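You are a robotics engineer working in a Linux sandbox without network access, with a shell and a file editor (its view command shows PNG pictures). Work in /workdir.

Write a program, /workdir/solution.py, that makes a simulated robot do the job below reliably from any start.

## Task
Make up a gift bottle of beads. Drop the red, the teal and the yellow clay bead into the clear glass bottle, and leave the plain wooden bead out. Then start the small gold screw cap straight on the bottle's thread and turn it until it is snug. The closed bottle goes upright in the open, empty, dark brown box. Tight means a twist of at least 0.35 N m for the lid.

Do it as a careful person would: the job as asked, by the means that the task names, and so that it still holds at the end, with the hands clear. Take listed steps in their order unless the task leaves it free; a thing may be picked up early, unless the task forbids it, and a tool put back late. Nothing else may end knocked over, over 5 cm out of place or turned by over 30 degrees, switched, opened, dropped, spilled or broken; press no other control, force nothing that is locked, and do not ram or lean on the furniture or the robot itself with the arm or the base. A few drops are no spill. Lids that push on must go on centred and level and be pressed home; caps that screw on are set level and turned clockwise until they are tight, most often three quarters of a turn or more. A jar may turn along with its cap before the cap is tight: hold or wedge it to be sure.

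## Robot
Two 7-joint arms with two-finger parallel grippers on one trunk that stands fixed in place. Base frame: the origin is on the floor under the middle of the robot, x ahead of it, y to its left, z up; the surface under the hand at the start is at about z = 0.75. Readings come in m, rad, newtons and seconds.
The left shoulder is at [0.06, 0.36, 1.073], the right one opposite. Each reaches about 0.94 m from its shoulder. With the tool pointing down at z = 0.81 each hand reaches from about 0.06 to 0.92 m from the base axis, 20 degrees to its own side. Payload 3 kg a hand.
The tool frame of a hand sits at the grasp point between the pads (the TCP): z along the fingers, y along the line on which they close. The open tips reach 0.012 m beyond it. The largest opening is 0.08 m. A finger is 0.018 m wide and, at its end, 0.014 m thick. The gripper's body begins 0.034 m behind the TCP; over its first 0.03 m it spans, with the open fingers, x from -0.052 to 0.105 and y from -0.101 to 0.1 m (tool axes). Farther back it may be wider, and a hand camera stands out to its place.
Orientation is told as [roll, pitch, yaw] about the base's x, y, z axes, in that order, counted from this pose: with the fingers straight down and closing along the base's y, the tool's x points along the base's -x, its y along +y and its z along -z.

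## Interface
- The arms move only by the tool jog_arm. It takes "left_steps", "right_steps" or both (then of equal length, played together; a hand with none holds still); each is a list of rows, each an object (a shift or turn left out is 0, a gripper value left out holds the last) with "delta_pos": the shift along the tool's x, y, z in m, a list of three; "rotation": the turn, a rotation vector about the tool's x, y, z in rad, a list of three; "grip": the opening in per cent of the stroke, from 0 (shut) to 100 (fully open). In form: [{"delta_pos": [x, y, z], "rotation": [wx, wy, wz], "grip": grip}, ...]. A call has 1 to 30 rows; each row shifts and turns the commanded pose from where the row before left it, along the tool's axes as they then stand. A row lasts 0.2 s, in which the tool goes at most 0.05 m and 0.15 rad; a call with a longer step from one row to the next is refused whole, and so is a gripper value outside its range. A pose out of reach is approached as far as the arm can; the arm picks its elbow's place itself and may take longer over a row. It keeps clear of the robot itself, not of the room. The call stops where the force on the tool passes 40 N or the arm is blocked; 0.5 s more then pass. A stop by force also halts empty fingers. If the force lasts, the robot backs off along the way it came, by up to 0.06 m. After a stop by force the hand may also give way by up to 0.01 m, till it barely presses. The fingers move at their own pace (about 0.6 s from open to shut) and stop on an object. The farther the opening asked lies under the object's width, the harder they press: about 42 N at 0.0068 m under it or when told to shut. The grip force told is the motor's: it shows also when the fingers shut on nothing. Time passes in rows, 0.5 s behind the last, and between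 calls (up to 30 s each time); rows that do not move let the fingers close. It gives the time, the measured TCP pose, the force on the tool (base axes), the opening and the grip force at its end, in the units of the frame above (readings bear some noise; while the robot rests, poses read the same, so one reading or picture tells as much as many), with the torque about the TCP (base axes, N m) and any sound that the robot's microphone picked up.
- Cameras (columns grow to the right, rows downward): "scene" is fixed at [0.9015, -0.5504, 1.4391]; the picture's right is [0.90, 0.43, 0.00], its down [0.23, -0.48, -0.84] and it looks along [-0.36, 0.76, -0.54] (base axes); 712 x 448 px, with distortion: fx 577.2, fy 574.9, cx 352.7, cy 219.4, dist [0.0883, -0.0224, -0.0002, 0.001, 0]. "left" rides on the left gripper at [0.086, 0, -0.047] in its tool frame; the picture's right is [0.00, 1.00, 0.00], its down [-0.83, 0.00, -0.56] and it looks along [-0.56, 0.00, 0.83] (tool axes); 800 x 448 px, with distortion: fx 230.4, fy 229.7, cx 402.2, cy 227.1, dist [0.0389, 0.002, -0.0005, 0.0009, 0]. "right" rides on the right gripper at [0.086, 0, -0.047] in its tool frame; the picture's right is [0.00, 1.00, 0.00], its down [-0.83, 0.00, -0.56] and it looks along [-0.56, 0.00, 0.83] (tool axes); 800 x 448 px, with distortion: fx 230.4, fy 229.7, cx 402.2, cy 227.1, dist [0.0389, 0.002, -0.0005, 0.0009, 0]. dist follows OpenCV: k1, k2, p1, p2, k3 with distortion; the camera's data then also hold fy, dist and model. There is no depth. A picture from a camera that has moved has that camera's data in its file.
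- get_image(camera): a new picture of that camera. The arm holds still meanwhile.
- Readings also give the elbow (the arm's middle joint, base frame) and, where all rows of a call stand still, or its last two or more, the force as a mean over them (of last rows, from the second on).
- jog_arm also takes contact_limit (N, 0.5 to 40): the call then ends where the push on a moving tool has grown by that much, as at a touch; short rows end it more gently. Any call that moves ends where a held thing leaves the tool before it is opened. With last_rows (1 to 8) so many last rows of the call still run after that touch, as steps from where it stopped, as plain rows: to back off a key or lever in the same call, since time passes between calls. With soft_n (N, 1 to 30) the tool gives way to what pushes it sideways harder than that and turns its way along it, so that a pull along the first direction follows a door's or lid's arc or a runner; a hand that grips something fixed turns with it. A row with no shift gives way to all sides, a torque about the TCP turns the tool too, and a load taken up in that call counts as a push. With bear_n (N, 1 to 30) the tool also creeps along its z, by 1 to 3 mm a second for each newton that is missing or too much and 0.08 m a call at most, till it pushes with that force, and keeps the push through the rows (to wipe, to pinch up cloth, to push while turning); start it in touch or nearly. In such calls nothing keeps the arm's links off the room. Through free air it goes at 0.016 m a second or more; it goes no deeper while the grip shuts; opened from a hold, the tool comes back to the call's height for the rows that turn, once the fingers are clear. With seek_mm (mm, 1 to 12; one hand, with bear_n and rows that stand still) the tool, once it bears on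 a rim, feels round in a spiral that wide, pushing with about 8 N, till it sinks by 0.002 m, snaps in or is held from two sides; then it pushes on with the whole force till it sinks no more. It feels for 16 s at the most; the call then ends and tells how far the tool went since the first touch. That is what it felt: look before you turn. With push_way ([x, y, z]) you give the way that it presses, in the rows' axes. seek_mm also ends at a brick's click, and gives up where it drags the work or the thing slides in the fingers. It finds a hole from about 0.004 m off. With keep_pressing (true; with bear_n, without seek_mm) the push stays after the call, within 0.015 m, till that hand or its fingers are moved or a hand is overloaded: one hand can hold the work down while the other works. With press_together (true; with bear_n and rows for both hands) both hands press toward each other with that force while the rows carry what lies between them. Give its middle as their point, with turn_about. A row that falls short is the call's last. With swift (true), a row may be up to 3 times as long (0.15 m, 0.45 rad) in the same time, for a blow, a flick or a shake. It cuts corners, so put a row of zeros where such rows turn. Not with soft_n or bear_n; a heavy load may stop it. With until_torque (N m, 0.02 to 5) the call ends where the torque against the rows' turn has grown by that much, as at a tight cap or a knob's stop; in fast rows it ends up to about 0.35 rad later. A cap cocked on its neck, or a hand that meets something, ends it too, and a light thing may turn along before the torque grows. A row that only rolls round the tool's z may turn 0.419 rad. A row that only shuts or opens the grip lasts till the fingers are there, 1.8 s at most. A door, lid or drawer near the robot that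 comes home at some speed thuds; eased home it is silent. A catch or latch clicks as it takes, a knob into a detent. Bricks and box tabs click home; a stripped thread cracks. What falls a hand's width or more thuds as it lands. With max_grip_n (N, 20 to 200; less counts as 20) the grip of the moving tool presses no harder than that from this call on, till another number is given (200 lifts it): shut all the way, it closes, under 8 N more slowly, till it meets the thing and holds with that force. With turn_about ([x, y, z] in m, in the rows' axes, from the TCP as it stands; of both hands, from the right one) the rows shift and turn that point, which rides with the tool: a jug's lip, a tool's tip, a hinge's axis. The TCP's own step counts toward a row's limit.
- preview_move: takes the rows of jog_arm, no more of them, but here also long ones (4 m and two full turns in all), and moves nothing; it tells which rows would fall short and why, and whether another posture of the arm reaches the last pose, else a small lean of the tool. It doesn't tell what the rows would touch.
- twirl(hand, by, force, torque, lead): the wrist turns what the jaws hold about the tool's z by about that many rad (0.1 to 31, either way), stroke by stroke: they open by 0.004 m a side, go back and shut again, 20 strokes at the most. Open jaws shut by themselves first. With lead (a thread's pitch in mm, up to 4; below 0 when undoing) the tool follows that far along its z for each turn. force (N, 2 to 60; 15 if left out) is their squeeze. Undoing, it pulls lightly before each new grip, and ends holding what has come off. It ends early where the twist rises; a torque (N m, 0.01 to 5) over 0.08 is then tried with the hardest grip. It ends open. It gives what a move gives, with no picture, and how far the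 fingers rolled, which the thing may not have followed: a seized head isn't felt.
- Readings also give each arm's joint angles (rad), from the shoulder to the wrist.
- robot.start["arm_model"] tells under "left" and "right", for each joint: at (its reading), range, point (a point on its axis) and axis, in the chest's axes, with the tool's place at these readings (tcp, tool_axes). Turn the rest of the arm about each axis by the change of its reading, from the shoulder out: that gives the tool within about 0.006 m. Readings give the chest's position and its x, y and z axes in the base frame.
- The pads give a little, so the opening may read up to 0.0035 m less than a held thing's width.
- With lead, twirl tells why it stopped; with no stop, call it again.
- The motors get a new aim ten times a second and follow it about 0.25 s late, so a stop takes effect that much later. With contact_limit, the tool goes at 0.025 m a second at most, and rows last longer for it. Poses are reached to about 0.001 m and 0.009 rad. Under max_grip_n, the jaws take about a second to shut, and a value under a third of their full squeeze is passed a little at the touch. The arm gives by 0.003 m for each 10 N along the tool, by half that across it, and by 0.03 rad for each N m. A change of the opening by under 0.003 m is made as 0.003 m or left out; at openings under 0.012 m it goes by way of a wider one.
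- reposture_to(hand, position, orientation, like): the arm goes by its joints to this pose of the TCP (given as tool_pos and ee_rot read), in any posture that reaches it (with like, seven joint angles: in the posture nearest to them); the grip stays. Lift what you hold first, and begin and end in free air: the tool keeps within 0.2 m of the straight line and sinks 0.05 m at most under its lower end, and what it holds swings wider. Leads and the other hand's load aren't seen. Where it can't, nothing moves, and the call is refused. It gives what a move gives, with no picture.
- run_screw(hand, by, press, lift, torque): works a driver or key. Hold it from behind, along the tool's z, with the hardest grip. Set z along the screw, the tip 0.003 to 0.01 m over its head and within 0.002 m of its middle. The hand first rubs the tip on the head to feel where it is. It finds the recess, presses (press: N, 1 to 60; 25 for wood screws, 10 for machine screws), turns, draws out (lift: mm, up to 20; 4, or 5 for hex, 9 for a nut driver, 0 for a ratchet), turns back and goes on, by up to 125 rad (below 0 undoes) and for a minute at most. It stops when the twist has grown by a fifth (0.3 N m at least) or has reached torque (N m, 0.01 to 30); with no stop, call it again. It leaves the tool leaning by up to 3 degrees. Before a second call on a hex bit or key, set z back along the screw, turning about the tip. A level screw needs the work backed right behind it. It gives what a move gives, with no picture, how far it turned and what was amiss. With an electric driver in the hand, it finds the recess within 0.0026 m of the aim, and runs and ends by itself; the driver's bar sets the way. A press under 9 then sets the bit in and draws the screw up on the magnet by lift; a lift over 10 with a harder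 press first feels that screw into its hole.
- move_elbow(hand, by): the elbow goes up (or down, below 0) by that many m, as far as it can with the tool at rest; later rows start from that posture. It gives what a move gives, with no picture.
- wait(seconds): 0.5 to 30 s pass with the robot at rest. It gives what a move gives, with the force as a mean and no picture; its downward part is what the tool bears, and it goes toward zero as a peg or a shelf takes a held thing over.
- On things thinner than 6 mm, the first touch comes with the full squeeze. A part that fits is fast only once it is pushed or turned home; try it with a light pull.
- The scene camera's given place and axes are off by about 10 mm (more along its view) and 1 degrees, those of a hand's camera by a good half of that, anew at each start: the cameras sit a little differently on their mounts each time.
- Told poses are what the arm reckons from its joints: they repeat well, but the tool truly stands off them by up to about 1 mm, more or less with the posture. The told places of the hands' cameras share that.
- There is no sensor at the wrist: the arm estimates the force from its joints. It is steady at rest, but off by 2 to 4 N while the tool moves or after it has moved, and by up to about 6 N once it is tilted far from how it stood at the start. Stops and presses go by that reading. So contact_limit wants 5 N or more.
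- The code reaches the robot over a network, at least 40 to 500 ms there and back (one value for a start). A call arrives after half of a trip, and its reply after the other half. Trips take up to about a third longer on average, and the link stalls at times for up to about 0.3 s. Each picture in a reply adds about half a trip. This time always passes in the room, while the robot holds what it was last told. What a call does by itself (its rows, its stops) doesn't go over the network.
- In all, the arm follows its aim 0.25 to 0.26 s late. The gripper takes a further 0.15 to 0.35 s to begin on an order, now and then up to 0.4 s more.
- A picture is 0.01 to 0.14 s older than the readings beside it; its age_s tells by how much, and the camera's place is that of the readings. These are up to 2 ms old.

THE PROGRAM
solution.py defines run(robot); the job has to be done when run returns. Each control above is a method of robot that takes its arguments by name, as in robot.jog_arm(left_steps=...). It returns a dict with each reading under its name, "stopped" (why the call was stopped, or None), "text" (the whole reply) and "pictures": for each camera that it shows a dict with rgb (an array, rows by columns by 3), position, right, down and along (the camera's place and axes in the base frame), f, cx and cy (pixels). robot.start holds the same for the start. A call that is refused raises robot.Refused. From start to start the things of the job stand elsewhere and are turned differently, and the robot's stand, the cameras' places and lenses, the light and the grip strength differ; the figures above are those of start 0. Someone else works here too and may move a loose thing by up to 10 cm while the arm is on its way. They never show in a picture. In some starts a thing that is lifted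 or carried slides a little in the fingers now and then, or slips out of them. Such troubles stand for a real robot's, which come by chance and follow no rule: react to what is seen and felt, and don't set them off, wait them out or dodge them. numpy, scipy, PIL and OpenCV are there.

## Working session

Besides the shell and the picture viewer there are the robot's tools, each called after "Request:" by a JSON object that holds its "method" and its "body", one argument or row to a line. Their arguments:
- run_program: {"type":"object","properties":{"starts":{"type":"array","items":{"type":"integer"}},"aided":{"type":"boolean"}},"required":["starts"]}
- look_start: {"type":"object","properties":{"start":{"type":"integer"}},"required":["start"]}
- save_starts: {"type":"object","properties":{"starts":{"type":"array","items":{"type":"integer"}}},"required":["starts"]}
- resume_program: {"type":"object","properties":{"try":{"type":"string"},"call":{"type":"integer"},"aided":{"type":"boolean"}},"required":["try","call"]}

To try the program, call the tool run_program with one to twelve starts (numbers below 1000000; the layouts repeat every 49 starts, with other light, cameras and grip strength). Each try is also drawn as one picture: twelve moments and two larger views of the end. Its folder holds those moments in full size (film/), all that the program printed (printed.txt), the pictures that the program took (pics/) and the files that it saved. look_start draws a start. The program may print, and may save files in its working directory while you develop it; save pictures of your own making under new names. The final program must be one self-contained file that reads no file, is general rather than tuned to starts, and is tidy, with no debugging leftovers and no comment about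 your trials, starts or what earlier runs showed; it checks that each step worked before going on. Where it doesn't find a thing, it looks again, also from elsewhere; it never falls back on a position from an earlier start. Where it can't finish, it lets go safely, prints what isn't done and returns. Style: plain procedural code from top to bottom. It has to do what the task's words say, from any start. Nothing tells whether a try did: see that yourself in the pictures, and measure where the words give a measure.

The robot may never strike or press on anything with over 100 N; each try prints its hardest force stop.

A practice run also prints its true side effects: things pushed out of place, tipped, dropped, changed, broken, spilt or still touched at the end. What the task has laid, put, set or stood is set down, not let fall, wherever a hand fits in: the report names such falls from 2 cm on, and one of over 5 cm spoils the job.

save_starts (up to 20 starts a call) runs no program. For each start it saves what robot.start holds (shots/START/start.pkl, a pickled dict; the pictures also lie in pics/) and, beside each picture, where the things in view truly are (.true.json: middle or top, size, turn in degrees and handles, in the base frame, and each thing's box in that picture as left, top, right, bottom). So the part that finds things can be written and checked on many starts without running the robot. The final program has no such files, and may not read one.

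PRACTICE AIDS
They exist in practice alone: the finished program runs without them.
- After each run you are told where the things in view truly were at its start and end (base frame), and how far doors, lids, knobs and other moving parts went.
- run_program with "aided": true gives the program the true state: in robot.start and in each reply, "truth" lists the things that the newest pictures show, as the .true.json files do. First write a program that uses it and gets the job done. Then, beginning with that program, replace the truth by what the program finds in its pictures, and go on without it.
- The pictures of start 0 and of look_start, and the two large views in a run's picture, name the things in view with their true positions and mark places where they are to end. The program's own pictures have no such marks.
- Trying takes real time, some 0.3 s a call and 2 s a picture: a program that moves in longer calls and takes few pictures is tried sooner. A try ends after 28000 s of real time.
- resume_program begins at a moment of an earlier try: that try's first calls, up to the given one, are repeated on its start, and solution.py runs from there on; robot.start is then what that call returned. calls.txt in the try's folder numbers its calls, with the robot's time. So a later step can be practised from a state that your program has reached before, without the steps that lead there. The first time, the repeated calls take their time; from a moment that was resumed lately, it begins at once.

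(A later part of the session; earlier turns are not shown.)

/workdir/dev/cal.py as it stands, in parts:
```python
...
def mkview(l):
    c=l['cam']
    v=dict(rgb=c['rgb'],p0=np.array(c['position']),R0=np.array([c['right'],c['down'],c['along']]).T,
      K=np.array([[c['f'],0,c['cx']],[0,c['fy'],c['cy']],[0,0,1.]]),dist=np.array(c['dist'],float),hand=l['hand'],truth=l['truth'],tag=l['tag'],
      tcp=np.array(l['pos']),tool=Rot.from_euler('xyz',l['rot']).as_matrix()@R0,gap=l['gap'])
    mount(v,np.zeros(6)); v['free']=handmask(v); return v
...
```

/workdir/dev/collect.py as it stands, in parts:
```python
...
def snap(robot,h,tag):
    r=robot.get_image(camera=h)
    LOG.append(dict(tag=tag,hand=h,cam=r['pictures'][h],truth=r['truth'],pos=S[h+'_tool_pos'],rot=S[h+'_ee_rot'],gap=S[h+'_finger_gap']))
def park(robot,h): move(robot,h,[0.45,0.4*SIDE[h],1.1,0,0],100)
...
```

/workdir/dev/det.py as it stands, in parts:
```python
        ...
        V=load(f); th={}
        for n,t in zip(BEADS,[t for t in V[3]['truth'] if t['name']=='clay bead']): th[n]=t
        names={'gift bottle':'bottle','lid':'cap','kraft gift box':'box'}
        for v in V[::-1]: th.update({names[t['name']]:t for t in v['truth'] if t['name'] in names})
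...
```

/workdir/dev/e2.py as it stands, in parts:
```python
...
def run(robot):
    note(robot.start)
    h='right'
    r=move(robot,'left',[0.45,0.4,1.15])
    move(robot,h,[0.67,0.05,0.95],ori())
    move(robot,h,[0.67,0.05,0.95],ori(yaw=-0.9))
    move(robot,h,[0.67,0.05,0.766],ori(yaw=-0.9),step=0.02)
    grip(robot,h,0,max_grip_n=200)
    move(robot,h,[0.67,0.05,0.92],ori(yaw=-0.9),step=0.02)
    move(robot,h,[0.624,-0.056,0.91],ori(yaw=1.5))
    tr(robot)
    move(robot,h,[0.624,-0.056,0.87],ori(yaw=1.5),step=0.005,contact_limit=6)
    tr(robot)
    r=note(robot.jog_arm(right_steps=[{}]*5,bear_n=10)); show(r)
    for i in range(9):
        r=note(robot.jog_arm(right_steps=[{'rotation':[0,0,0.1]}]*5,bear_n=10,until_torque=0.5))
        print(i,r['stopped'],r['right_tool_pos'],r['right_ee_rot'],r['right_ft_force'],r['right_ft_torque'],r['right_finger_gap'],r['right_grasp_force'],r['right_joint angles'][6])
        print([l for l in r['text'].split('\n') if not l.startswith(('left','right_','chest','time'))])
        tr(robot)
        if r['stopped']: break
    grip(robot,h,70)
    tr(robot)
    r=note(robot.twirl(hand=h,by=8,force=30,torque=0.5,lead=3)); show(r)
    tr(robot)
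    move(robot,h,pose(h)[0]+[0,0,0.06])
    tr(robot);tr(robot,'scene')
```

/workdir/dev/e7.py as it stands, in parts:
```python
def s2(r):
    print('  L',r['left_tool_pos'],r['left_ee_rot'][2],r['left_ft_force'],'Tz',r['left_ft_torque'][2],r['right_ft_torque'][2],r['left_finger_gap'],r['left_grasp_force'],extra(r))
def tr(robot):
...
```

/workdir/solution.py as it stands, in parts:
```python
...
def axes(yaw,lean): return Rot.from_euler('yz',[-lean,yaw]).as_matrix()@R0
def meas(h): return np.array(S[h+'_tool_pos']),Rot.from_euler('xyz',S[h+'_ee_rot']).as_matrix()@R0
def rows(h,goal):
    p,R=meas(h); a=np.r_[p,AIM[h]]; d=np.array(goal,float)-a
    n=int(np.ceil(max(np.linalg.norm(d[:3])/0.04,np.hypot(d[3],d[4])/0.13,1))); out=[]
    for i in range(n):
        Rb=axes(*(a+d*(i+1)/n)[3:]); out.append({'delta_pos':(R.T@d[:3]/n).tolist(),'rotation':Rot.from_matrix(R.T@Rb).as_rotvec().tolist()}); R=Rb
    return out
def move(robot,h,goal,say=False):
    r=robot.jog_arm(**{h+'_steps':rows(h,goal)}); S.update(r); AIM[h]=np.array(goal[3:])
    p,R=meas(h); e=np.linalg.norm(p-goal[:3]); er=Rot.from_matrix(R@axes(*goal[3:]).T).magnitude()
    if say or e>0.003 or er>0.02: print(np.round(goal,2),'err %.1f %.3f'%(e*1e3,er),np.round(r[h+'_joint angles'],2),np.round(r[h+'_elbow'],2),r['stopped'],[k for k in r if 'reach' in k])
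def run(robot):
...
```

```bash
cd /workdir; cat > dev/src.py <<'E'
"""Drop three clay beads into a glass bottle, screw its cap on and stand it in the gift box.

A pose is (x, y, z, yaw, lean): with a lean of 0 the fingers point straight down, and a lean tips
them toward the heading given by yaw, about the line on which they close.
"""
import warnings
import pickle  #D

import cv2
import numpy as np
from scipy.optimize import least_squares
from scipy.spatial.transform import Rotation

TABLE = 0.75
HOVER = 0.93                  # at this height of the TCP a hand passes over the bottle
SIDE = {"left": 1, "right": -1}
DOWN = np.diag([-1.0, 1.0, -1.0])
ZONE = (np.array([0.5, -0.66]), np.array([0.9, 0.6]))      # where things are looked for
CELL = 0.002
SURVEY = [(0.56, 0.32, 1.06, 0), (0.60, 0.22, 0.98, 0.9), (0.62, 0.10, 0.98, -0.9),
          (0.60, 0.0, 1.06, 0), (0.70, 0.14, 1.06, 0)]     # left hand; mirrored for the right

# Colours are log(R/G) and log(B/G) less those of the table, each with its tolerance.
BEADS = {"red bead": (0.69, 0.55, 0.25, 0.2), "teal bead": (-0.83, 0.58, 0.3, 0.2),
         "yellow bead": (-0.2, -0.24, 0.1, 0.22)}
GOLD = (-0.05, 0.0, 0.16, 0.3)
BROWN = (0.1, 0.25, 0.2, 0.2)
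SURE = {"bottle": 0.4, "cap": 0.48, "box": 0.3, **dict.fromkeys(BEADS, 0.7)}    # least match

# Half length, half width, corner radius and height of each thing.
SHAPE = {"bottle": (0, 0, 0.033, 0.128), "cap": (0, 0, 0.02, 0.016),
         "box": (0.05, 0.0375, 0, 0.03), **dict.fromkeys(BEADS, (0, 0, 0.0105, 0.016))}
# Height of the TCP over the table, opening on the way in, width held and squeeze.
GRASP = {"bottle": (0.122, 0.066, 0.035, 200), "cap": (0.0155, 0.06, 0.0385, 200),
         "closed bottle": (0.124, 0.066, 0.0385, 200),
         **dict.fromkeys(BEADS, (0.0145, 0.036, 0.018, 20))}
RING = 0.1108                 # height of the gold ring round the bottle's neck
RIM = TABLE + 0.128
TWIST = 0.5                   # aimed at, in N m, to be well over the 0.35 asked for

state = {}                    # the newest readings
last_yaw = {"left": 0.0, "right": 0.0}
mount = {"left": np.zeros(6), "right": np.zeros(6)}        # how each camera sits off its place
place = {}                    # name: (x, y, yaw) of the things that stand on the table
held = {}                     # hand: (name, the pose at which it was gripped)
table = {}                    # its front edge, and the distance of each cell from other things
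LOG = []  #D
def note(*a):  #D
    print("%5.0f" % state["time_s"], *[np.round(x, 4).tolist() if isinstance(x, (np.ndarray, float, list)) else x for x in a])  #D
def true_of(name):  #D
    ts = state.get("truth") or []  #D
    key = {"bottle": "gift bottle", "cap": "lid", "box": "kraft gift box"}.get(name, "clay bead")  #D
    ts = [t for t in ts if t["name"] == key]  #D
    if not ts or name not in place: return ""  #D
    t = min(ts, key=lambda t: np.linalg.norm(t["centre"][:2] - place[name][:2]))  #D
    return "err " + str(((place[name][:2] - t["centre"][:2]) * 1e3).round(1).tolist())  #D


# ---------------------------------------------------------------- moving

def heading(angle):
    return np.array([np.cos(angle), np.sin(angle)])


def wrap(angle):
    return (angle + np.pi) % (2 * np.pi) - np.pi


def tool_axes(yaw, lean):
    return Rotation.from_euler("yz", [-lean, yaw]).as_matrix() @ DOWN


def measured_axes(hand):
    return Rotation.from_euler("xyz", state[hand + "_ee_rot"]).as_matrix() @ DOWN


def pose(hand):
    """The measured pose, with the yaw counted on through whole turns."""
    axes = measured_axes(hand)
    yaw = last_yaw[hand] + wrap(np.arctan2(-axes[0, 1], axes[1, 1]) - last_yaw[hand])
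    return np.r_[state[hand + "_tool_pos"], yaw, np.arctan2(axes[:2, 2] @ heading(yaw), -axes[2, 2])]


def at_height(goal, z):
    return np.r_[goal[:2], z, goal[3:]]


def jog(robot, hand, rows, **options):
    """Plays the rows; tells whether they ran to their end."""
    state.update(robot.jog_arm(**{hand + "_steps": rows}, **options))
    if state["stopped"] and not options: note("STOP", hand, state["stopped"])  #D
    return not state["stopped"]


def move(robot, hand, goal, pace=0.04, **options):
    """Goes straight to the goal, by at most pace in a row; tells whether nothing stopped it."""
    start, axes = pose(hand), measured_axes(hand)
    way = goal - start
    roll = Rotation.from_matrix(axes @ tool_axes(*start[3:]).T).as_rotvec()
    turn = np.hypot(*way[3:]) + np.linalg.norm(roll)
    count = int(np.ceil(max(np.linalg.norm(way[:3]) / pace, turn / 0.14, 1)))
    for first in range(0, count, 30):
        shares = np.arange(first + 1, min(first + 30, count) + 1) / count
        rows = []
        for share in shares:
            after = (Rotation.from_rotvec(roll * (1 - share)).as_matrix()
                     @ tool_axes(*(start + way * share)[3:]))
            rows.append({"delta_pos": (axes.T @ way[:3] / count).tolist(),
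                         "rotation": Rotation.from_matrix(axes.T @ after).as_rotvec().tolist()})
            axes = after
        last_yaw[hand] = start[3] + way[3] * shares.mean()
        if not jog(robot, hand, rows, **options):
            return False
    return True


def reach(robot, hand, goal, pace=0.04):
    """Moves through free air and takes up what is left of the way; tells whether it got there."""
    for _ in range(3):
        if np.all(np.abs(goal - pose(hand)) < [0.0005, 0.0005, 0.0008, 0.01, 0.01]):
            break
        if not move(robot, hand, goal, pace):
            return False
    ok = np.all(np.abs(goal - pose(hand)) < [0.003, 0.003, 0.003, 0.04, 0.04])
    if not ok: note("SHORT", hand, goal, pose(hand), state[hand + "_joint angles"])  #D
    return ok


def travel(robot, hand, goal, pace=0.04):
    """Rises clear of the things on the table, then goes to the goal."""
    here = pose(hand)
    if here[2] < HOVER - 0.005 and not move(robot, hand, at_height(here, HOVER), pace):
        return False
    return reach(robot, hand, goal, pace)


def feel(robot, hand, goal, limit=8):
    """Moves slowly and stops at a touch; tells how far short of the goal the hand is."""
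    move(robot, hand, goal, pace=0.006, contact_limit=limit)
    return np.linalg.norm(goal[:3] - pose(hand)[:3])


def park(robot, hand):
    goal = np.array([0.45, 0.4 * SIDE[hand], 1.1, 0, 0])
    if hand not in held and np.linalg.norm(goal - pose(hand)) > 0.05:
        travel(robot, hand, goal)


def other(hand):
    return "right" if hand == "left" else "left"


def open_to(robot, hand, gap):
    held.pop(hand, None)
    if abs(state[hand + "_finger_gap"] - gap) > 0.002:
        jog(robot, hand, [{"grip": gap / 0.0008}, {}])


def shut(robot, hand, squeeze=200):
    jog(robot, hand, [{"grip": 0}, {}, {}], max_grip_n=squeeze)


def holds(hand, name):
    return abs(state[hand + "_finger_gap"] - GRASP[name][2]) < 0.0055


# ---------------------------------------------------------------- seeing

def set_mount(view, offset):
    view["eye"] = view["told eye"] + view["told axes"] @ offset[:3]
    view["axes"] = view["told axes"] @ Rotation.from_rotvec(offset[3:]).as_matrix()


def project(view, points):
    lens = view["lens"]
    seen = (points - view["eye"]) @ view["axes"]
    depth = np.maximum(seen[..., 2], 1e-3)
    x, y = np.clip(seen[..., 0] / depth, -4, 4), np.clip(seen[..., 1] / depth, -4, 4)
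    k1, k2, p1, p2, k3 = lens["dist"]
    r2 = np.minimum(x * x + y * y, 5.0)
    gain = 1 + r2 * (k1 + r2 * (k2 + r2 * k3))
    column = (x * gain + 2 * p1 * x * y + p2 * (r2 + 2 * x * x)) * lens["f"] + lens["cx"]
    row = (y * gain + p1 * (r2 + 2 * y * y) + 2 * p2 * x * y) * lens["fy"] + lens["cy"]
    return np.stack([column, row], -1).astype(np.float32)


def sample(view, points):
    """Brightness and colour at a grid of points; NaN where they aren't seen."""
    return cv2.remap(view["tone"], project(view, points), None, cv2.INTER_LINEAR,
                     borderValue=(np.nan,) * 3)


def blank(view, points):
    """Blanks out the part of the picture that a convex body with these corners covers."""
    mask = np.zeros(view["tone"].shape[:2], np.uint8)
    cv2.fillConvexPoly(mask, cv2.convexHull(project(view, points).astype(np.int32)), 1)
    view["tone"][mask > 0] = np.nan


def blank_bottle(view, xy, foot):
    blank(view, np.vstack([np.r_[xy, foot + z] + radius * spokes(16)
                           for z, radius in ((0, 0.036), (0.092, 0.036), (0.134, 0.023))]))


def plane(low, high, step, z):
    x, y = np.meshgrid(np.arange(low[0], high[0], step), np.arange(low[1], high[1], step),
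                       indexing="ij")
    return np.dstack([x, y, np.full_like(x, z)])


def patch(centre, size, step, z):
    return plane(centre[:2] - size, centre[:2] + size + step / 2, step, z)


def spokes(count):
    return np.c_[heading(np.arange(count) * 2 * np.pi / count).T, np.zeros(count)]


def steepness(view, points):
    ray = view["eye"] - points
    return ray[..., 2] / np.linalg.norm(ray, axis=-1)


def take_view(robot, hand):
    """A picture from that hand, without the hand itself, in tones relative to the table's."""
    reply = robot.get_image(camera=hand)  #D
    state["truth"] = reply.get("truth")  #D
    picture = reply["pictures"][hand]  #D
    #F picture = robot.get_image(camera=hand)["pictures"][hand]
    red, green, blue = cv2.split(np.log(picture["rgb"].astype(np.float32) + 8))
    view = {"hand": hand, "lens": picture, "tone": np.dstack([green, red - green, blue - green]),
            "told eye": np.array(picture["position"]),
            "told axes": np.array([picture["right"], picture["down"], picture["along"]]).T}
    set_mount(view, np.zeros(6))
    finger = np.array([(x, y + state[hand + "_finger_gap"] / 2, z) for x in (-0.013, 0.013)
                       for y, z in ((-0.006, 0.018), (0.022, 0.018), (-0.004, -0.034), (0.04, -0.02))])
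    body = np.array([(0.03, y, z) for y in (-0.1, 0, 0.1) for z in (-0.027, -0.06)])
    for part in (finger, finger * [1, -1, 1], body):
        blank(view, pose(hand)[:3] + part @ measured_axes(hand).T)
    set_mount(view, mount[hand])
    grid = plane((0.56, -0.6), (0.77, 0.6), 0.004, TABLE)
    view["tone"] -= np.nanmedian(sample(view, grid)[steepness(view, grid) > 0.45], 0)
    LOG.append(dict({k: x for k, x in view.items() if k != "tone"}, truth=state["truth"], pose=pose(hand), gap=state[hand + "_finger_gap"], place=dict(place), held=dict(held), mount=mount[hand], t=state["time_s"]))  #D
    return view


def likeness(tone, colour):
    off = ((tone[..., 1] - colour[0]) / colour[2]) ** 2 + ((tone[..., 2] - colour[1]) / colour[3]) ** 2
    return np.nan_to_num(np.exp(-off ** 2))


def ring_mean(image, inner, outer, step):
    """The mean over a ring round each cell."""
    size = int(outer / step) + 1
    radius = np.hypot(*np.mgrid[-size:size + 1, -size:size + 1]) * step
    kernel = ((radius >= inner) & (radius <= outer)).astype(np.float32)
    return cv2.filter2D(image, -1, kernel / kernel.sum(), borderType=cv2.BORDER_REPLICATE)


def peak(view, grid, score):
    score = np.where(steepness(view, grid) > 0.5, score, 0)
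    index = np.unravel_index(score.argmax(), score.shape)
    return grid[index], float(score[index])


def contrast(view, points, way):
    return np.nan_to_num(sample(view, points + way) - sample(view, points - way))


def find_bead(view, low, high, colour):
    """A round spot of the bead's colour, with none of that colour round it."""
    grid = plane(low - 0.022, high + 0.022, 0.001, TABLE + 0.008)
    tone = sample(view, grid)
    like = likeness(tone, colour)
    score = (ring_mean(like, 0, 0.008, 0.001)
             - 2 * ring_mean(like + np.isnan(tone[..., 0]), 0.017, 0.022, 0.001))
    point, score = peak(view, grid[22:-22, 22:-22], score[22:-22, 22:-22])
    weight = like * (np.linalg.norm(grid - point, axis=2) < 0.022) + 1e-12
    return np.r_[np.average(grid.reshape(-1, 3), 0, weight.ravel()), 0], score


def ring_match(view, grid, count):
    score = 0
    for way in spokes(count):
        inner, ring, outer = [sample(view, grid + radius * way) @ [1.0, 0, 1]
                              for radius in (0.0145, 0.0185, 0.0225)]
        score = score + np.nan_to_num(np.tanh((np.minimum(inner, outer) - ring) / 0.12))
    return score / count


def find_bottle(view, low, high):
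    """The gold ring at the neck: a thin circle with less blue than the glass beside it."""
    grid = plane(low, high, 0.002, TABLE + RING)
    grid = patch(peak(view, grid, ring_match(view, grid, 20))[0], 0.003, 0.0002, TABLE + RING)
    point, score = peak(view, grid, cv2.GaussianBlur(ring_match(view, grid, 60), (0, 0), 2))
    return np.r_[point, 0], score


def cap_match(view, grid, count, width):
    score = 0
    for way in spokes(count):
        step = contrast(view, grid + 0.0195 * way, width * way)
        score = (score + 0.6 * np.tanh(step[..., 1] / 0.04)
                 + 0.4 * np.tanh(np.hypot(step[..., 0], step[..., 2]) / 0.15))
    return score / count


def find_cap(view, low, high, top=TABLE + 0.016):
    """An even gold disc, less red than its own wall and the table."""
    grid = plane(low, high, 0.002, top - 0.0022)
    tone = sample(view, grid)
    gold = ring_mean(likeness(tone, GOLD), 0, 0.015, 0.002)
    tone = np.nan_to_num(tone)
    uneven = (ring_mean(tone ** 2, 0, 0.015, 0.002) - ring_mean(tone, 0, 0.015, 0.002) ** 2).sum(2)
    point, score = peak(view, grid, gold * np.exp(-uneven / 0.12 ** 2) * cap_match(view, grid, 20, 0.003))
    grid = patch(point, 0.004, 0.00025, point[2])
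    point, _ = peak(view, grid, cv2.GaussianBlur(cap_match(view, grid, 48, 0.0018), (0, 0), 2))
    return np.r_[point, 0], score


def box_match(view, grid, yaw, width):
    """The rim is darker within than without; the outline is bluer within than the table."""
    score = 0
    for wall in range(4):
        way = np.r_[heading(yaw + wall * np.pi / 2), 0]
        out, half = SHAPE["box"][wall % 2], SHAPE["box"][1 - wall % 2]
        facing = (view["eye"] - grid.mean((0, 1))) @ way > out
        for along in np.linspace(-0.85, 0.85, 6) * half:
            points = grid + out * way + along * np.cross([0, 0, 1], way)
            rim = contrast(view, points - facing * 0.002 * way, width * way)[..., 0]
            outline = contrast(view, points - [0, 0, facing * 0.029], width * way)[..., 2]
            score = score + np.tanh(rim / 0.6) - np.tanh(outline / 0.3)
    return score / 48


def fit_box(view, point, yaw, stages):
    for size, step, turn, count, width in stages:
        grid = patch(point, size, step, TABLE + 0.029)
        fits = [(*peak(view, grid, box_match(view, grid, angle, width)), angle)
                for angle in yaw + np.linspace(-turn, turn, count)]
        point, score, yaw = max(fits, key=lambda fit: fit[1])
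    return np.r_[point, yaw], score


def find_box(view, low, high):
    grid = plane(low, high, 0.003, TABLE + 0.029)
    tone = sample(view, grid)
    dark = likeness(tone, BROWN) * (tone[..., 0] < -0.25)
    point, share = peak(view, grid, ring_mean(dark, 0, 0.036, 0.003))
    found, score = fit_box(view, point, 0, [(0.027, 0.003, np.pi / 2, 19, 0.005),
                                            (0.005, 0.0005, 0.12, 9, 0.003),
                                            (0.0015, 0.00025, 0.03, 7, 0.0025)])
    return found, share * score


def find(view, name, near=None, size=0.14):
    """The best match for that thing, as (x, y, z, yaw), and how good it is."""
    low, high = ZONE if near is None else (near[:2] - size, near[:2] + size)
    if name in BEADS:
        return find_bead(view, low, high, BEADS[name])
    return {"bottle": find_bottle, "cap": find_cap, "box": find_box}[name](view, low, high)


def spot(view, name):
    """Looks for a thing at its known place, then round about; notes where it is."""
    for size, least in ((0.016, 0.8 * SURE[name]), (0.14, SURE[name])):
        found, score = find(view, name, place[name], size)
        if score > least:
            moved = np.linalg.norm(found[:2] - place[name][:2])  #D
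            place[name] = found[[0, 1, 3]]
            note("see", name, place[name], "s %.2f d %.1f" % (score, moved * 1e3), true_of(name))  #D
            return True
    note("MISS", name, "%.2f" % score)  #D
    return False


def survey_views(robot, hand, shift=0.0):
    park(robot, other(hand))
    open_to(robot, hand, 0.08)
    for x, y, z, yaw in SURVEY:
        if travel(robot, hand, np.array([x + shift, y * SIDE[hand], z, yaw * SIDE[hand], 0])):
            yield take_view(robot, hand)


def agreeing(views, name):
    """The largest group of sightings at one place, each as (view, ray in the camera, find)."""
    sightings = [(view, *find(view, name)) for view in views]
    sightings = [one for one in sightings if one[2] > SURE[name]]
    groups = [[b for b in sightings if np.linalg.norm(a[1][:2] - b[1][:2]) < 0.03] for a in sightings]
    group = max(groups, key=lambda group: sum(one[2] for one in group), default=[])
    return [(view, (found[:3] - view["eye"]) @ view["axes"], found) for view, found, _ in group]


def landing(view, ray, found):
    """Where a sighting's ray meets the thing's height, and the weight that this deserves."""
    way = view["axes"] @ ray
    length = np.linalg.norm(way)
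    point = view["eye"] + way * (found[2] - view["eye"][2]) / way[2]
    return point[:2], (way[2] / length) ** 2 / (0.002 * length)


def mount_misfit(offsets, views, tracks):
    for view in views:
        set_mount(view, offsets[:6] if view["hand"] == "left" else offsets[6:])
    misfit = [offsets / np.tile([0.005] * 3 + [0.01] * 3, 2)]
    for track in tracks.values():
        means = []
        for hand in SIDE:
            landings = [landing(*one) for one in track if one[0]["hand"] == hand]
            if landings:
                points, weights = map(np.array, zip(*landings))
                means.append(np.average(points, 0, weights ** 2))
                misfit.append(((points - means[-1]) * weights[:, None]).ravel())
        if len(means) == 2:
            misfit.append((means[0] - means[1]) / 0.0013)
    return np.concatenate(misfit)


def map_table(views):
    """Finds the table's front edge and whatever lies on it besides the things of the job."""
    grid = plane(ZONE[0] - 0.06, ZONE[1] + 0.06, CELL, TABLE + 0.006)
    layers = []
    for view in views:
        if "bottle" in place:
            blank_bottle(view, place["bottle"][:2], TABLE)
        layers.append(np.where(steepness(view, grid)[..., None] > 0.5, sample(view, grid), np.nan))
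    tone = np.nanmedian(layers, 0)
    floor = np.nanmedian(tone[:80, :, 1], 1) > 0.1
    table["edge"] = grid[np.flatnonzero(floor).max(initial=0), 0, 0]
    tone = np.nan_to_num(tone).astype(np.float32)
    tone[grid[..., 0] < table["edge"] + 0.012] = 0
    ground = (cv2.medianBlur(np.clip(128 + 100 * tone, 0, 255).astype(np.uint8), 61) - 128.0) / 100
    busy = np.linalg.norm((cv2.GaussianBlur(tone, (0, 0), 1) - ground) / [0.4, 0.07, 0.08], axis=2) > 1.3
    for name in place:
        busy &= distance_to(name, grid) > (0.02 if name in ("box", "cap") else 0.01)
    busy = cv2.morphologyEx(busy.astype(np.uint8), cv2.MORPH_OPEN, np.ones((5, 5), np.uint8))
    table["room"] = cv2.distanceTransform(1 - busy, cv2.DIST_L2, 5) * CELL
    cv2.imwrite("map.png", np.vstack([np.clip(128 + 150 * tone, 0, 255), np.dstack([np.clip(table["room"] * 4000, 0, 255)] * 3)]).astype("u1"))  #D


def survey(robot):
    """Finds all things, and how the cameras sit from how their pictures agree on them."""
    views = []
    for shift in (0.0, 0.05):
        for hand in SIDE:
            views += survey_views(robot, hand, shift)
        tracks = {name: agreeing(views, name) for name in SURE}
        offsets = least_squares(mount_misfit, np.r_[mount["left"], mount["right"]], loss="soft_l1",
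                                x_scale=0.005, args=(views, tracks)).x
        mount.update(left=offsets[:6], right=offsets[6:])
        misfit = mount_misfit(offsets, views, tracks)  #D
        note("survey", {n[:4]: len(t) for n, t in tracks.items()}, (offsets * 1e3).round(1), "rms %.2f" % misfit.std())  #D
        for view in views:
            set_mount(view, mount[view["hand"]])
        if all(len(track) > 1 for track in tracks.values()):
            break
    for name, track in tracks.items():
        if not track:
            raise RuntimeError(f"the {name} is nowhere to be seen")
        points, weights = map(np.array, zip(*[landing(*one) for one in track]))
        place[name] = np.r_[np.average(points, 0, weights ** 2), track[weights.argmax()][2][3]]
    map_table(views)
    note("edge", float(table["edge"]))  #D


def search(robot, name):
    """Looks over the whole table for a thing that isn't where it was."""
    for hand in sorted(SIDE, key=lambda hand: distance_from(hand, place[name])):
        for view in survey_views(robot, hand):
            found, score = find(view, name)
            if score > SURE[name]:
                place[name] = found[[0, 1, 3]]
                note("found", name, place[name], "%.2f" % score, true_of(name))  #D
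                return True
    return False


# ---------------------------------------------------------------- planning

def shoulder(hand):
    return np.array([0.06, 0.36 * SIDE[hand], 1.073])


def distance_from(hand, xy):
    return np.linalg.norm(xy[..., :2] - shoulder(hand)[:2], axis=-1)


def bearing(hand, xy):
    return np.arctan2(xy[1] - shoulder(hand)[1], xy[0] - shoulder(hand)[0])


def in_reach(hand, goal):
    """Whether the wrist stays well within the arm's length, and its last joint within its range."""
    fingers = tool_axes(*goal[3:])[:, 2]
    flange = goal[:3] - 0.21 * fingers - shoulder(hand)
    stretch = np.hypot(flange @ fingers, np.linalg.norm(np.cross(flange, fingers)) - 0.088)
    return stretch < 0.7 and -1.8 < (bearing(hand, goal) - goal[3]) * SIDE[hand] < 3.35


def distance_to(name, points):
    """How far points lie beside a thing on the table."""
    along, offset = heading(place[name][2]), points[..., :2] - place[name][:2]
    beyond = np.abs(offset @ np.array([along, [-along[1], along[0]]]).T) - SHAPE[name][:2]
    return np.linalg.norm(np.maximum(beyond, 0), axis=-1) - SHAPE[name][2]


def room_at(points):
    cells = np.round((points[..., :2] - (ZONE[0] - 0.06)) / CELL).astype(int)
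    cells = np.clip(cells, 0, np.array(table["room"].shape) - 1)
    return table["room"][cells[..., 0], cells[..., 1]]


def hand_points(gap, yaw, lean):
    """Points on the fingers, the gripper's body and the wrist, from the TCP in the base's axes."""
    fingers = [(x, side * (gap / 2 + y), z) for side in (1, -1) for x in (-0.009, 0.009)
               for y, z in ((0, 0.012), (0.014, 0.012), (0.017, 0), (0.024, -0.017))]
    body = [(x, y, z) for x in np.linspace(-0.052, 0.105, 9) for y in np.linspace(-0.1, 0.1, 11)
            for z in (-0.034, -0.09)]
    wrist = [point + [0, 0, z] for point in 0.052 * spokes(8) for z in (-0.13, -0.17, -0.21, -0.25)]
    return np.array(fingers + body + wrist) @ tool_axes(yaw, lean).T


def crowding(points, ignore):
    """0 where the points keep well clear of all things, 1 or more where they touch one."""
    height = points[..., 2] - TABLE
    gaps = [(np.maximum(room_at(points), height - 0.008), 0.015, 1),
            (np.maximum(table["edge"] + 0.39 - points[..., 0], height - 0.25), 0.02, 2)]
    for name in place.keys() - set(ignore):
        gap = np.maximum(distance_to(name, points), height - SHAPE[name][3])
        gaps.append((gap, 0.025, 6) if name == "bottle" else (gap, 0.015, 2))
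    return sum(weight * np.maximum(1 - gap.min(-1) / margin, 0) ** 2 for gap, margin, weight in gaps)


def poses_over(hand, xy, z):
    """For each yaw, the pose at that point which leans least and is still in reach."""
    for turn in np.arange(-4, 9.1, 0.25) * np.pi / 8:
        yaw = bearing(hand, xy) - SIDE[hand] * turn
        for lean in np.arange(0, 0.61, 0.05) * np.sign(np.cos(turn)):
            goal = np.array([xy[0], xy[1], z + 0.005 * abs(lean), yaw, lean])
            if in_reach(hand, goal) and in_reach(hand, at_height(goal, HOVER)):
                yield goal
                break


def grasp_cost(hand, goal, name):
    points = goal[:3] + hand_points(GRASP[name][1], *goal[3:])
    too_low = points[16:, 2].min() < TABLE + 0.012
    return (crowding(points, [name]) + 20 * too_low + 3 * abs(goal[4])
            + 0.08 * abs(goal[3] - bearing(hand, goal)) + 2 * distance_from(hand, goal))


def plan_grasp(name, hands=tuple(SIDE)):
    choices = [(hand, goal) for hand in hands
               for goal in poses_over(hand, place[name], TABLE + GRASP[name][0])]
    if not choices:
        raise RuntimeError(f"the {name} is out of reach")
    return min(choices, key=lambda choice: grasp_cost(*choice, name))


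def holding_pose(xy, swing):
    """The right hand, level and with its camera up, round the body of a bottle at xy."""
    way = bearing("right", xy) + swing
    return np.r_[xy[:2] - 0.002 * heading(way), TABLE + 0.0535, way - np.pi, 0.03 - np.pi / 2]


def plan_hold(xy):
    """The holding pose that has most room on its way in, and its crowding."""
    choices = []
    for swing in (0.8, 0.68, 0.92, 0.55, 1.05):
        goal = holding_pose(xy, swing)
        points = goal[:3] + hand_points(0.08, *goal[3:])
        points = np.vstack([points, points + np.r_[0.03 * heading(goal[3]), 0]])
        choices.append((crowding(points, ["bottle", "cap", *BEADS]), goal))
        if choices[-1][0] == 0:
            break
    return min(choices, key=lambda choice: choice[0])


def free_ground(name, points):
    """How much room that thing would have round it at each of these points."""
    gaps = [room_at(points)] + [distance_to(rest, points) for rest in place if rest != name]
    return np.min(gaps, 0) - SHAPE[name][2]


def way_is_free(name, xy):
    return free_ground(name, np.linspace(place[name][:2], xy[:2], 60)).min() > 0.004


def spot_cost(name, xy):
    """How poor a place is for the bottle or the cap: too far for a hand, or too near other things."""
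    stretch = max(distance_from(hand, xy) for hand in (SIDE if name == "bottle" else ["left"]))
    cost = (max(stretch - 0.755, 0) / 0.015) ** 2
    for rest in (["cap", *BEADS] if name == "bottle" else ["bottle"]):
        if rest in place:
            wanted = 0.135 if rest in BEADS else 0.16
            cost += (max(wanted - np.linalg.norm(place[rest][:2] - xy), 0) / 0.025) ** 2
    return cost + (2 * plan_hold(xy)[0] if name == "bottle" else 0)


def better_spot(name):
    """A free place that is clearly better than the one where the thing stands, or None."""
    best, least = None, spot_cost(name, place[name][:2]) - 1
    if least <= 0:
        return None
    low, high = (table["edge"] + 0.055, -0.22), (table["edge"] + 0.25, 0.125)
    for xy in plane(low, high, 0.015, 0)[..., :2].reshape(-1, 2):
        room = free_ground(name, xy)
        if room > 0.012 and distance_from("left", xy) < 0.755:
            cost = (spot_cost(name, xy) + 0.5 * np.linalg.norm(xy - place[name][:2])
                    + 20 * max(0.03 - room, 0) + 0.6 * (not way_is_free(name, xy)))
            if cost < least:
                best, least = xy, cost
    return best


# ---------------------------------------------------------------- handling

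def look_from(robot, hand, goal, name):
    """Looks for a thing from above its place, then from higher up and from the sides."""
    for ahead, up in ((0, 0), (0, 0.08), (-0.08, 0.08), (0.06, 0.08)):
        above = at_height(goal, HOVER + up) + np.r_[ahead * heading(goal[3]), 0, 0, 0]
        if up == 0 or in_reach(hand, above):
            travel(robot, hand, above)
            if spot(take_view(robot, hand), name):
                return True
    return False


def come_over(robot, hand, goal, name):
    """Brings an empty hand over a thing; tells whether the thing is where it was thought to be."""
    park(robot, other(hand))
    open_to(robot, hand, GRASP.get(name, (0, 0.08))[1])
    before = place[name]
    if not look_from(robot, hand, goal, name) and not search(robot, name):
        raise RuntimeError(f"the {name} is nowhere to be seen")
    return np.linalg.norm(place[name][:2] - before[:2]) < 0.008


def grasp(robot, hand, goal, name):
    """Comes down on a thing and grips it; where that fails, opens and goes up again."""
    if reach(robot, hand, at_height(goal, HOVER)) and feel(robot, hand, goal) < 0.004:
        shut(robot, hand, GRASP[name][3])
        note("grasp", name, hand, goal, "gap", state[hand + "_finger_gap"], "F", state[hand + "_grasp_force"])  #D
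        if holds(hand, name):
            held[hand] = (name, goal)
            return True
    note("GRASP FAILED", name, pose(hand), state["stopped"])  #D
    release(robot, hand, GRASP[name][1])
    return False


def release(robot, hand, gap):
    open_to(robot, hand, gap)
    here = pose(hand)
    move(robot, hand, at_height(here, max(here[2], HOVER)), pace=0.02)


def set_down(robot, hand, goal):
    """Lowers what the hand holds till it stands, and lets go."""
    feel(robot, hand, at_height(goal, goal[2] - 0.003), limit=6)
    note("set down", goal, pose(hand), state["stopped"])  #D
    release(robot, hand, GRASP[held[hand][0]][1])


def make_room(robot, name):
    """Moves the bottle or the cap to where both can be worked on, if it doesn't stand there."""
    for _ in range(5):
        xy = better_spot(name)
        if xy is None:
            return
        hand, goal = plan_grasp(name)
        if not come_over(robot, hand, goal, name):
            continue
        goal[:2] = place[name][:2]
        there = np.r_[xy, goal[2:]]
        lift = goal[2] + (0.008 if way_is_free(name, xy) else 0.038)
        note("shift", name, "to", xy, "lift", lift - goal[2])  #D
        if not grasp(robot, hand, goal, name):
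            continue
        if move(robot, hand, at_height(goal, lift), pace=0.01):
            reach(robot, hand, at_height(there, lift), pace=0.015)
        there[:2] = place[name][:2] = pose(hand)[:2]
        if holds(hand, name):
            set_down(robot, hand, there)
        else:
            release(robot, hand, 0.08)
        come_over(robot, hand, there, name)


# ---------------------------------------------------------------- the beads

def shows_inside(view, name):
    """Whether the bead's colour, paled by the glass, shows at the foot of the bottle."""
    tone = sample(view, patch(place["bottle"], 0.03, 0.001, TABLE + 0.012))
    red, blue = np.nan_to_num(tone[..., 1]), np.nan_to_num(tone[..., 2])
    like = {"red bead": (red > 0.2) & (blue > 0.3), "teal bead": (red < -0.35) & (blue > 0.3),
            "yellow bead": (red < -0.13) & (red + 0.5 * blue < -0.13)}[name]
    share = ring_mean(like.astype(np.float32), 0, 0.006, 0.001).max()
    note("inside", name, "%.2f" % share)  #D
    return share > 0.6


def drop_in(robot, hand, name):
    """Carries a gripped bead over the bottle's mouth and lets it go; tells whether it got there."""
    taken = held[hand][1]
    offset = tool_axes(*taken[3:]).T @ [0, 0, TABLE + 0.008 - taken[2]]
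    for _ in range(4):
        goal = min(poses_over(hand, place["bottle"], RIM + 0.015), default=None,
                   key=lambda goal: 10 * abs(goal[4]) + abs(goal[3] - pose(hand)[3]))
        if goal is None:
            return False
        travel(robot, hand, at_height(goal, HOVER), pace=0.03)
        if not holds(hand, name) or not look_from(robot, hand, goal, "bottle"):
            return False
        if np.linalg.norm(place["bottle"][:2] - goal[:2]) < 0.008:
            goal[:2] = place["bottle"][:2] - (tool_axes(*goal[3:]) @ offset)[:2]
            if (reach(robot, hand, at_height(goal, HOVER)) and feel(robot, hand, goal) < 0.003
                    and holds(hand, name)):
                release(robot, hand, GRASP[name][1])
                return True
    return False


def put_back(robot, hand):
    """Returns what a hand holds to where it was taken, or just opens the hand if it is lost."""
    name, taken = held[hand]
    if holds(hand, name):
        height = HOVER if taken[2] < RIM - 0.05 else max(pose(hand)[2], taken[2] + 0.038)
        move(robot, hand, at_height(pose(hand), height), pace=0.015)
        reach(robot, hand, at_height(taken, height), pace=0.015)
        set_down(robot, hand, taken)
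    else:
        note("LOST", name, pose(hand))  #D
        release(robot, hand, 0.08)


def is_inside(robot, name):
    """Looks into the bottle from up to three sides."""
    hand, goal = plan_grasp("bottle", [min(SIDE, key=lambda h: np.linalg.norm(pose(h)[:2] - place["bottle"][:2]))])
    choices = list(poses_over(hand, place["bottle"], HOVER))
    for turn in (0, 1.2, -1.2):
        yaw = pose(hand)[3] if turn == 0 else goal[3] + turn
        park(robot, other(hand))
        travel(robot, hand, min(choices, key=lambda choice: abs(choice[3] - yaw)))
        view = take_view(robot, hand)
        if spot(view, "bottle") and shows_inside(view, name):
            return True
    return False


def add_bead(robot, name):
    for _ in range(8):
        make_room(robot, "bottle")
        hand, goal = plan_grasp(name)
        if not come_over(robot, hand, goal, name):
            continue
        goal[:2] = place[name][:2]
        if not grasp(robot, hand, goal, name):
            continue
        if not drop_in(robot, hand, name):
            put_back(robot, hand)
        if is_inside(robot, name):
            del place[name]
            return
    raise RuntimeError(f"the {name} didn't get into the bottle")


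# ---------------------------------------------------------------- the cap

def hold_bottle(robot):
    """Takes the bottle's body in the right hand, from the side, so that it can't turn."""
    goal = plan_hold(place["bottle"][:2])[1]
    back = goal + np.r_[0.03 * heading(goal[3]), 0, 0, 0]
    open_to(robot, "right", 0.08)
    move(robot, "right", at_height(pose("right"), 1.0))
    if not (reach(robot, "right", at_height(back, 0.97)) and reach(robot, "right", at_height(back, 0.85))
            and feel(robot, "right", back) < 0.004 and feel(robot, "right", goal) < 0.004):
        note("HOLD FAILED", pose("right"), goal, state["stopped"])  #D
        return False
    shut(robot, "right")
    note("hold", goal, pose("right"), state["right_finger_gap"], state["right_grasp_force"])  #D
    return abs(state["right_finger_gap"] - 0.065) < 0.004


def leave_bottle(robot):
    """Opens the right hand if it lies level, draws it back and sets it upright again."""
    here = pose("right")
    if here[4] < -1:
        open_to(robot, "right", 0.08)
        back = here + np.r_[0.035 * heading(here[3]), 0.003, 0, 0]
        move(robot, "right", back, pace=0.01)
        move(robot, "right", at_height(back + np.r_[0.06 * heading(here[3]), 0, 0, 0], 1.0), pace=0.03)
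        park(robot, "right")


def take_cap(robot):
    """Centres the cap with a first grip, then takes it with a second one across that."""
    upright = [goal for goal in poses_over("left", place["cap"], TABLE + GRASP["cap"][0]) if goal[4] == 0]
    pairs = list(zip(upright, upright[16:]))
    if not pairs:
        return False
    second, first = min(pairs, key=lambda pair: sum(grasp_cost("left", goal, "cap") for goal in pair))
    if not come_over(robot, "left", first, "cap"):
        return False
    first[:2] = second[:2] = place["cap"][:2]
    if not grasp(robot, "left", first, "cap"):
        return False
    second[:2] = pose("left")[:2]
    release(robot, "left", GRASP["cap"][1])
    return grasp(robot, "left", second, "cap")


def turn_cap(robot, angle, limit):
    """Turns clockwise, pressing lightly; tells whether the twist rose by the limit."""
    for part in (angle / 2, angle / 2):
        last_yaw["left"] = pose("left")[3] - part / 2
        rows = [{"rotation": [0, 0, part / 24]}] * 24
        ran = jog(robot, "left", rows, bear_n=8, until_torque=limit)
        note("turn", pose("left"), state["left_ft_force"], twists(), state["left_finger_gap"], state["stopped"])  #D
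        if not ran:
            return True
    return False


def twists():
    """The twist on the cap as each of the two hands feels it."""
    return np.array([state["left_ft_torque"][2], -state["right_ft_torque"][2]])


def regrip(robot, goal):
    open_to(robot, "left", 0.052)
    move(robot, "left", at_height(pose("left"), goal[2] + 0.004))
    reach(robot, "left", at_height(goal, goal[2] + 0.004))
    reach(robot, "left", goal)
    shut(robot, "left")


def tighten(robot):
    """Turns in small steps up to the twist aimed at; tells the twist that the hands then shed."""
    before = twists()
    for _ in range(16):
        jog(robot, "left", [{"rotation": [0, 0, 0.04]}, {}, {}])
        if (twists() - before).mean() > TWIST + 0.05:
            break
    loaded = twists()
    open_to(robot, "left", 0.052)
    note("tighten", _, (loaded - before).round(2), (loaded - twists()).round(2), pose("left"))  #D
    return (loaded - twists()).mean()


def screw_on(robot):
    """Sets the held cap on the held bottle and turns it tight; tells whether that worked."""
    xy = place["bottle"][:2]
    facing = bearing("left", xy)
    travel(robot, "left", np.r_[xy, HOVER, facing, 0], pace=0.03)
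    if not holds("left", "cap") or not spot(take_view(robot, "left"), "bottle"):
        return False
    goal = np.r_[place["bottle"][:2], RIM + 0.003, facing + 1.6, 0]
    if not reach(robot, "left", at_height(goal, HOVER)):
        return False
    feel(robot, "left", goal, limit=6)
    touch = pose("left")
    note("touch", touch, state["stopped"], state["left_finger_gap"])  #D
    if not holds("left", "cap"):
        return False
    jog(robot, "left", [{}] * 3, bear_n=10, seek_mm=4)
    note("seek", pose("left"), (pose("left") - touch)[:3] * 1e3, state["stopped"], state["left_ft_force"])  #D
    if touch[2] - pose("left")[2] < 0.004 and pose("left")[2] > RIM + 0.012:
        return False
    goal[:2] = (goal[:2] + pose("left")[:2]) / 2
    for _ in range(4):
        risen = turn_cap(robot, 4.8, 0.25)
        regrip(robot, at_height(goal, RIM + 0.0035))
        if risen:
            twist = tighten(robot)
            if twist > TWIST - 0.08:
                return True
            regrip(robot, at_height(goal, RIM + 0.0035))
    return False


def close_bottle(robot):
    for _ in range(6):
        make_room(robot, "bottle")
        make_room(robot, "cap")
        hand, goal = plan_grasp("bottle", ["right"])
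        if not come_over(robot, hand, goal, "bottle") or not take_cap(robot):
            continue
        taken = held["left"][1]
        travel(robot, "left", at_height(taken, HOVER), pace=0.03)
        aside = np.r_[place["bottle"][:2] + 0.2 * heading(1.6), HOVER, 0, 0]
        travel(robot, "left", aside, pace=0.03)
        closed = holds("left", "cap") and hold_bottle(robot) and screw_on(robot)
        if "left" in held:
            put_back(robot, "left")
        else:
            release(robot, "left", 0.066)
        if closed:
            travel(robot, "left", aside)
        leave_bottle(robot)
        if closed:
            del place["cap"]
            return
    raise RuntimeError("the cap didn't go on tight")


# ---------------------------------------------------------------- the box

def spot_closed_bottle(robot):
    view = take_view(robot, "left")
    found, score = find_cap(view, place["bottle"][:2] - 0.13, place["bottle"][:2] + 0.13, RIM + 0.004)
    note("closed", found, "%.2f" % score, find(view, "bottle", place["bottle"], 0.016), true_of("bottle"))  #D
    return found, score


def box_bottle(robot):
    for _ in range(5):
        height = TABLE + GRASP["closed bottle"][0]
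        choices = list(poses_over("left", place["box"], height))
        if not choices:
            raise RuntimeError("the box is out of reach")
        there = min(choices, key=lambda goal: 5 * abs(goal[4]) + abs(np.sin(goal[3] - place["box"][2]))
                    + 0.05 * abs(goal[3]) + 9 * (not in_reach("left", np.r_[place["bottle"][:2], goal[2:]])))
        if not come_over(robot, "left", there, "box"):
            continue
        there[:2] = place["box"][:2]
        goal = np.r_[place["bottle"][:2], there[2:]]
        open_to(robot, "left", 0.066)
        travel(robot, "left", at_height(goal, HOVER + 0.05))
        spot_closed_bottle(robot)
        if not grasp(robot, "left", goal, "closed bottle"):
            continue
        lift = goal[2] + 0.04
        move(robot, "left", at_height(goal, lift), pace=0.01)
        reach(robot, "left", at_height(there, lift), pace=0.02)
        view = take_view(robot, "left")
        blank_bottle(view, there[:2], TABLE + 0.04)
        note("box under", *fit_box(view, there, place["box"][2], [(0.008, 0.0005, 0, 1, 0.003)]), there)  #D
        for shift in (0, 0.003, -0.003, 0.006, -0.006):
            down = there + np.r_[shift * heading(place["box"][2] + np.pi / 2), 0, 0, 0]
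            reach(robot, "left", at_height(down, lift), pace=0.01)
            feel(robot, "left", at_height(down, goal[2] - 0.002), limit=6)
            note("box down", shift, pose("left") - down, state["stopped"])  #D
            if pose("left")[2] < goal[2] + 0.012:
                release(robot, "left", 0.066)
                place["bottle"][:2] = down[:2]
                travel(robot, "left", at_height(down, HOVER + 0.05))
                spot_closed_bottle(robot)
                return
            move(robot, "left", at_height(down, lift), pace=0.01)
        put_back(robot, "left")
    raise RuntimeError("the bottle didn't get into the box")


# ---------------------------------------------------------------- the job

def run(robot):
    warnings.filterwarnings("ignore", "All-NaN slice")
    state.update(robot.start)
    try:
        survey(robot)
        for name in BEADS:
            add_bead(robot, name)
        close_bottle(robot)
        box_bottle(robot)
        print("done")
    except (RuntimeError, robot.Refused) as trouble:
        print("not done:", trouble)
        for hand in list(held):
            put_back(robot, hand)
        leave_bottle(robot)
    finally:  #D
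        pickle.dump(LOG, open("log.pkl", "wb"))  #D
    for hand in SIDE:
        park(robot, hand)
E
cat > dev/build.py <<'E'
import sys,re
s=open('dev/src.py').read()
if len(sys.argv)>1:
    s=''.join(l for l in s.splitlines(True) if not l.rstrip().endswith('#D')).replace('#F ','')
open('solution.py','w').write(s); compile(s,'solution.py','exec')
E
python dev/build.py
```

```text
(no output)
```

Request:
{"method": "run_program", "body": {
  "starts": [3],
  "aided": true
}}

```text
start 3: the program ran to its end; ended at 330 s after 208 calls; force stops 0; side effects: none; picture: runs/017_start3/film.png
truly, at the start (base frame, m): clay bead middle [0.604, -0.156, 0.758], turned -33.0 degrees; gift bottle middle [0.624, -0.056, 0.814], turned -56.0 degrees; clay bead middle [0.565, -0.164, 0.758], turned 167.0 degrees; clay bead middle [0.68, -0.149, 0.758], turned 39.0 degrees; kraft gift box inside top [0.617, 0.254, 0.752], turned 121.0 degrees; wood bead middle [0.59, -0.33, 0.758], turned 0.0 degrees
truly, at the end (base frame, m): clay bead middle [0.622, 0.238, 0.764], turned 90.0 degrees; gift bottle middle [0.616, 0.255, 0.816], turned -56.0 degrees; clay bead middle [0.619, 0.273, 0.766], turned 109.0 degrees; clay bead middle [0.635, 0.255, 0.766], turned -144.0 degrees; kraft gift box inside top [0.617, 0.254, 0.752], turned 121.0 degrees; lid middle [0.616, 0.255, 0.875], turned -116.0 degrees; wood bead middle [0.59, -0.33, 0.758], turned 0.0 degrees; kraft gift box middle [0.617, 0.254, 0.765], turned 121.0 degrees
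truly, parts that move: glue gun trigger slides from 0 (shut) to 14 (open) mm: -0 at the start, -0 to -0 on the way, -0 at the end
, 0.1]
  115 grasp teal bead right [0.5643, -0.1639, 0.7645, 1.1568, 0.0] gap 0.0194 F 18.8
  119 see bottle [0.5632, -0.0397, 0.0] s 0.67 d 1.3 err [1.2, 0.3]
  128 see bottle [0.5632, -0.0407, 0.0] s 0.62 d 1.0 err [1.2, -0.7]
  128 inside teal bead 1.00
  131 see yellow bead [0.6791, -0.1488, 0.0] s 0.97 d 0.2 err [-0.9, 0.2]
  140 grasp yellow bead right [0.6791, -0.1488, 0.7645, 0.7217, 0.0] gap 0.0194 F 18.5
  144 see bottle [0.5622, -0.0403, 0.0] s 0.72 d 1.1 err [0.2, -0.3]
  151 see bottle [0.5624, -0.0405, 0.0] s 0.71 d 0.3 err [0.4, -1.5]
  151 inside yellow bead 1.00
  155 see bottle [0.5622, -0.0409, 0.0] s 0.75 d 0.4 err [0.2, -1.9]
  164 see cap [0.6676, 0.0483, 0.0] s 0.74 d 2.4 err [-2.4, -1.7]
  176 grasp cap left [0.6676, 0.0483, 0.7655, -3.2194, -0.0] gap 0.0388 F 32.7
  191 grasp cap left [0.6681, 0.0486, 0.7655, -1.6486, 0.0] gap 0.0388 F 32.7
  213 hold [0.5618, -0.0429, 0.8035, -1.7755, -1.5408] [0.562, -0.0437, 0.804, -1.782, -1.537] 0.0632 33.0
  215 see bottle [0.5614, -0.0401, 0.0] s 0.74 d 1.1 err [-0.6, -0.1]
  220 touch [0.562, -0.0397, 0.8834, 0.927, 0.003] stopped in row 9 (left hand): the force on the tool changed by as much as was asked; the commanded pose now lies on the row's line, as far along as the tool got 0.0388
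  238 seek [0.5614, -0.0358, 0.8835, 0.913, -0.004] [-0.6, 3.9, 0.1] None [-1.6, -5.0, 10.5]
  246 turn [0.5621, -0.0347, 0.8816, -1.492, 0.005] [-0.4, -4.5, 6.2] [-0.06, 0.04] 0.0388 None
  254 turn [0.5614, -0.0354, 0.8801, -3.4502, -0.005] [1.1, 1.0, -2.1] [-0.16, -0.05] 0.0388 stopped in row 21 (left hand): the torque grew by the amount asked; the commanded pose is now the measured one
  280 tighten 8 [0.68, 0.44] [0.69, 0.68] [0.5606, -0.0384, 0.8812, 0.566, -0.002]
  300 see box [0.6178, 0.2528, -1.0472] s 0.73 d 0.7 err [0.8, -1.2]
  304 closed [0.5604, -0.0386, 0.8798, 0.0] 0.76 (array([ 0.563 , -0.0409,  0.8608,  0.    ]), 0.1777072593743094) err [0.4, -3.1]
  309 grasp closed bottle left [0.5614, -0.0401, 0.874, -1.0727, 0.0] gap 0.0391 F 33.1
  316 box under [0.6168, 0.2548, 0.779, -1.0472] 0.377 [0.6178, 0.2528, 0.874, -1.0727, 0.0]
  322 box down 0 [-0.0004, -0.0005, 0.0007, 0.0007, -0.002] stopped in row 7 (left hand): the force on the tool changed by as much as was asked; the commanded pose now lies on the row's line, as far along as the tool got
  326 closed [0.6155, 0.2531, 0.8798, 0.0] 0.76 (array([0.62396168, 0.24340916, 0.8608    , 0.        ]), 0.11174098340607572) err [1.8, -2.2]
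done
```

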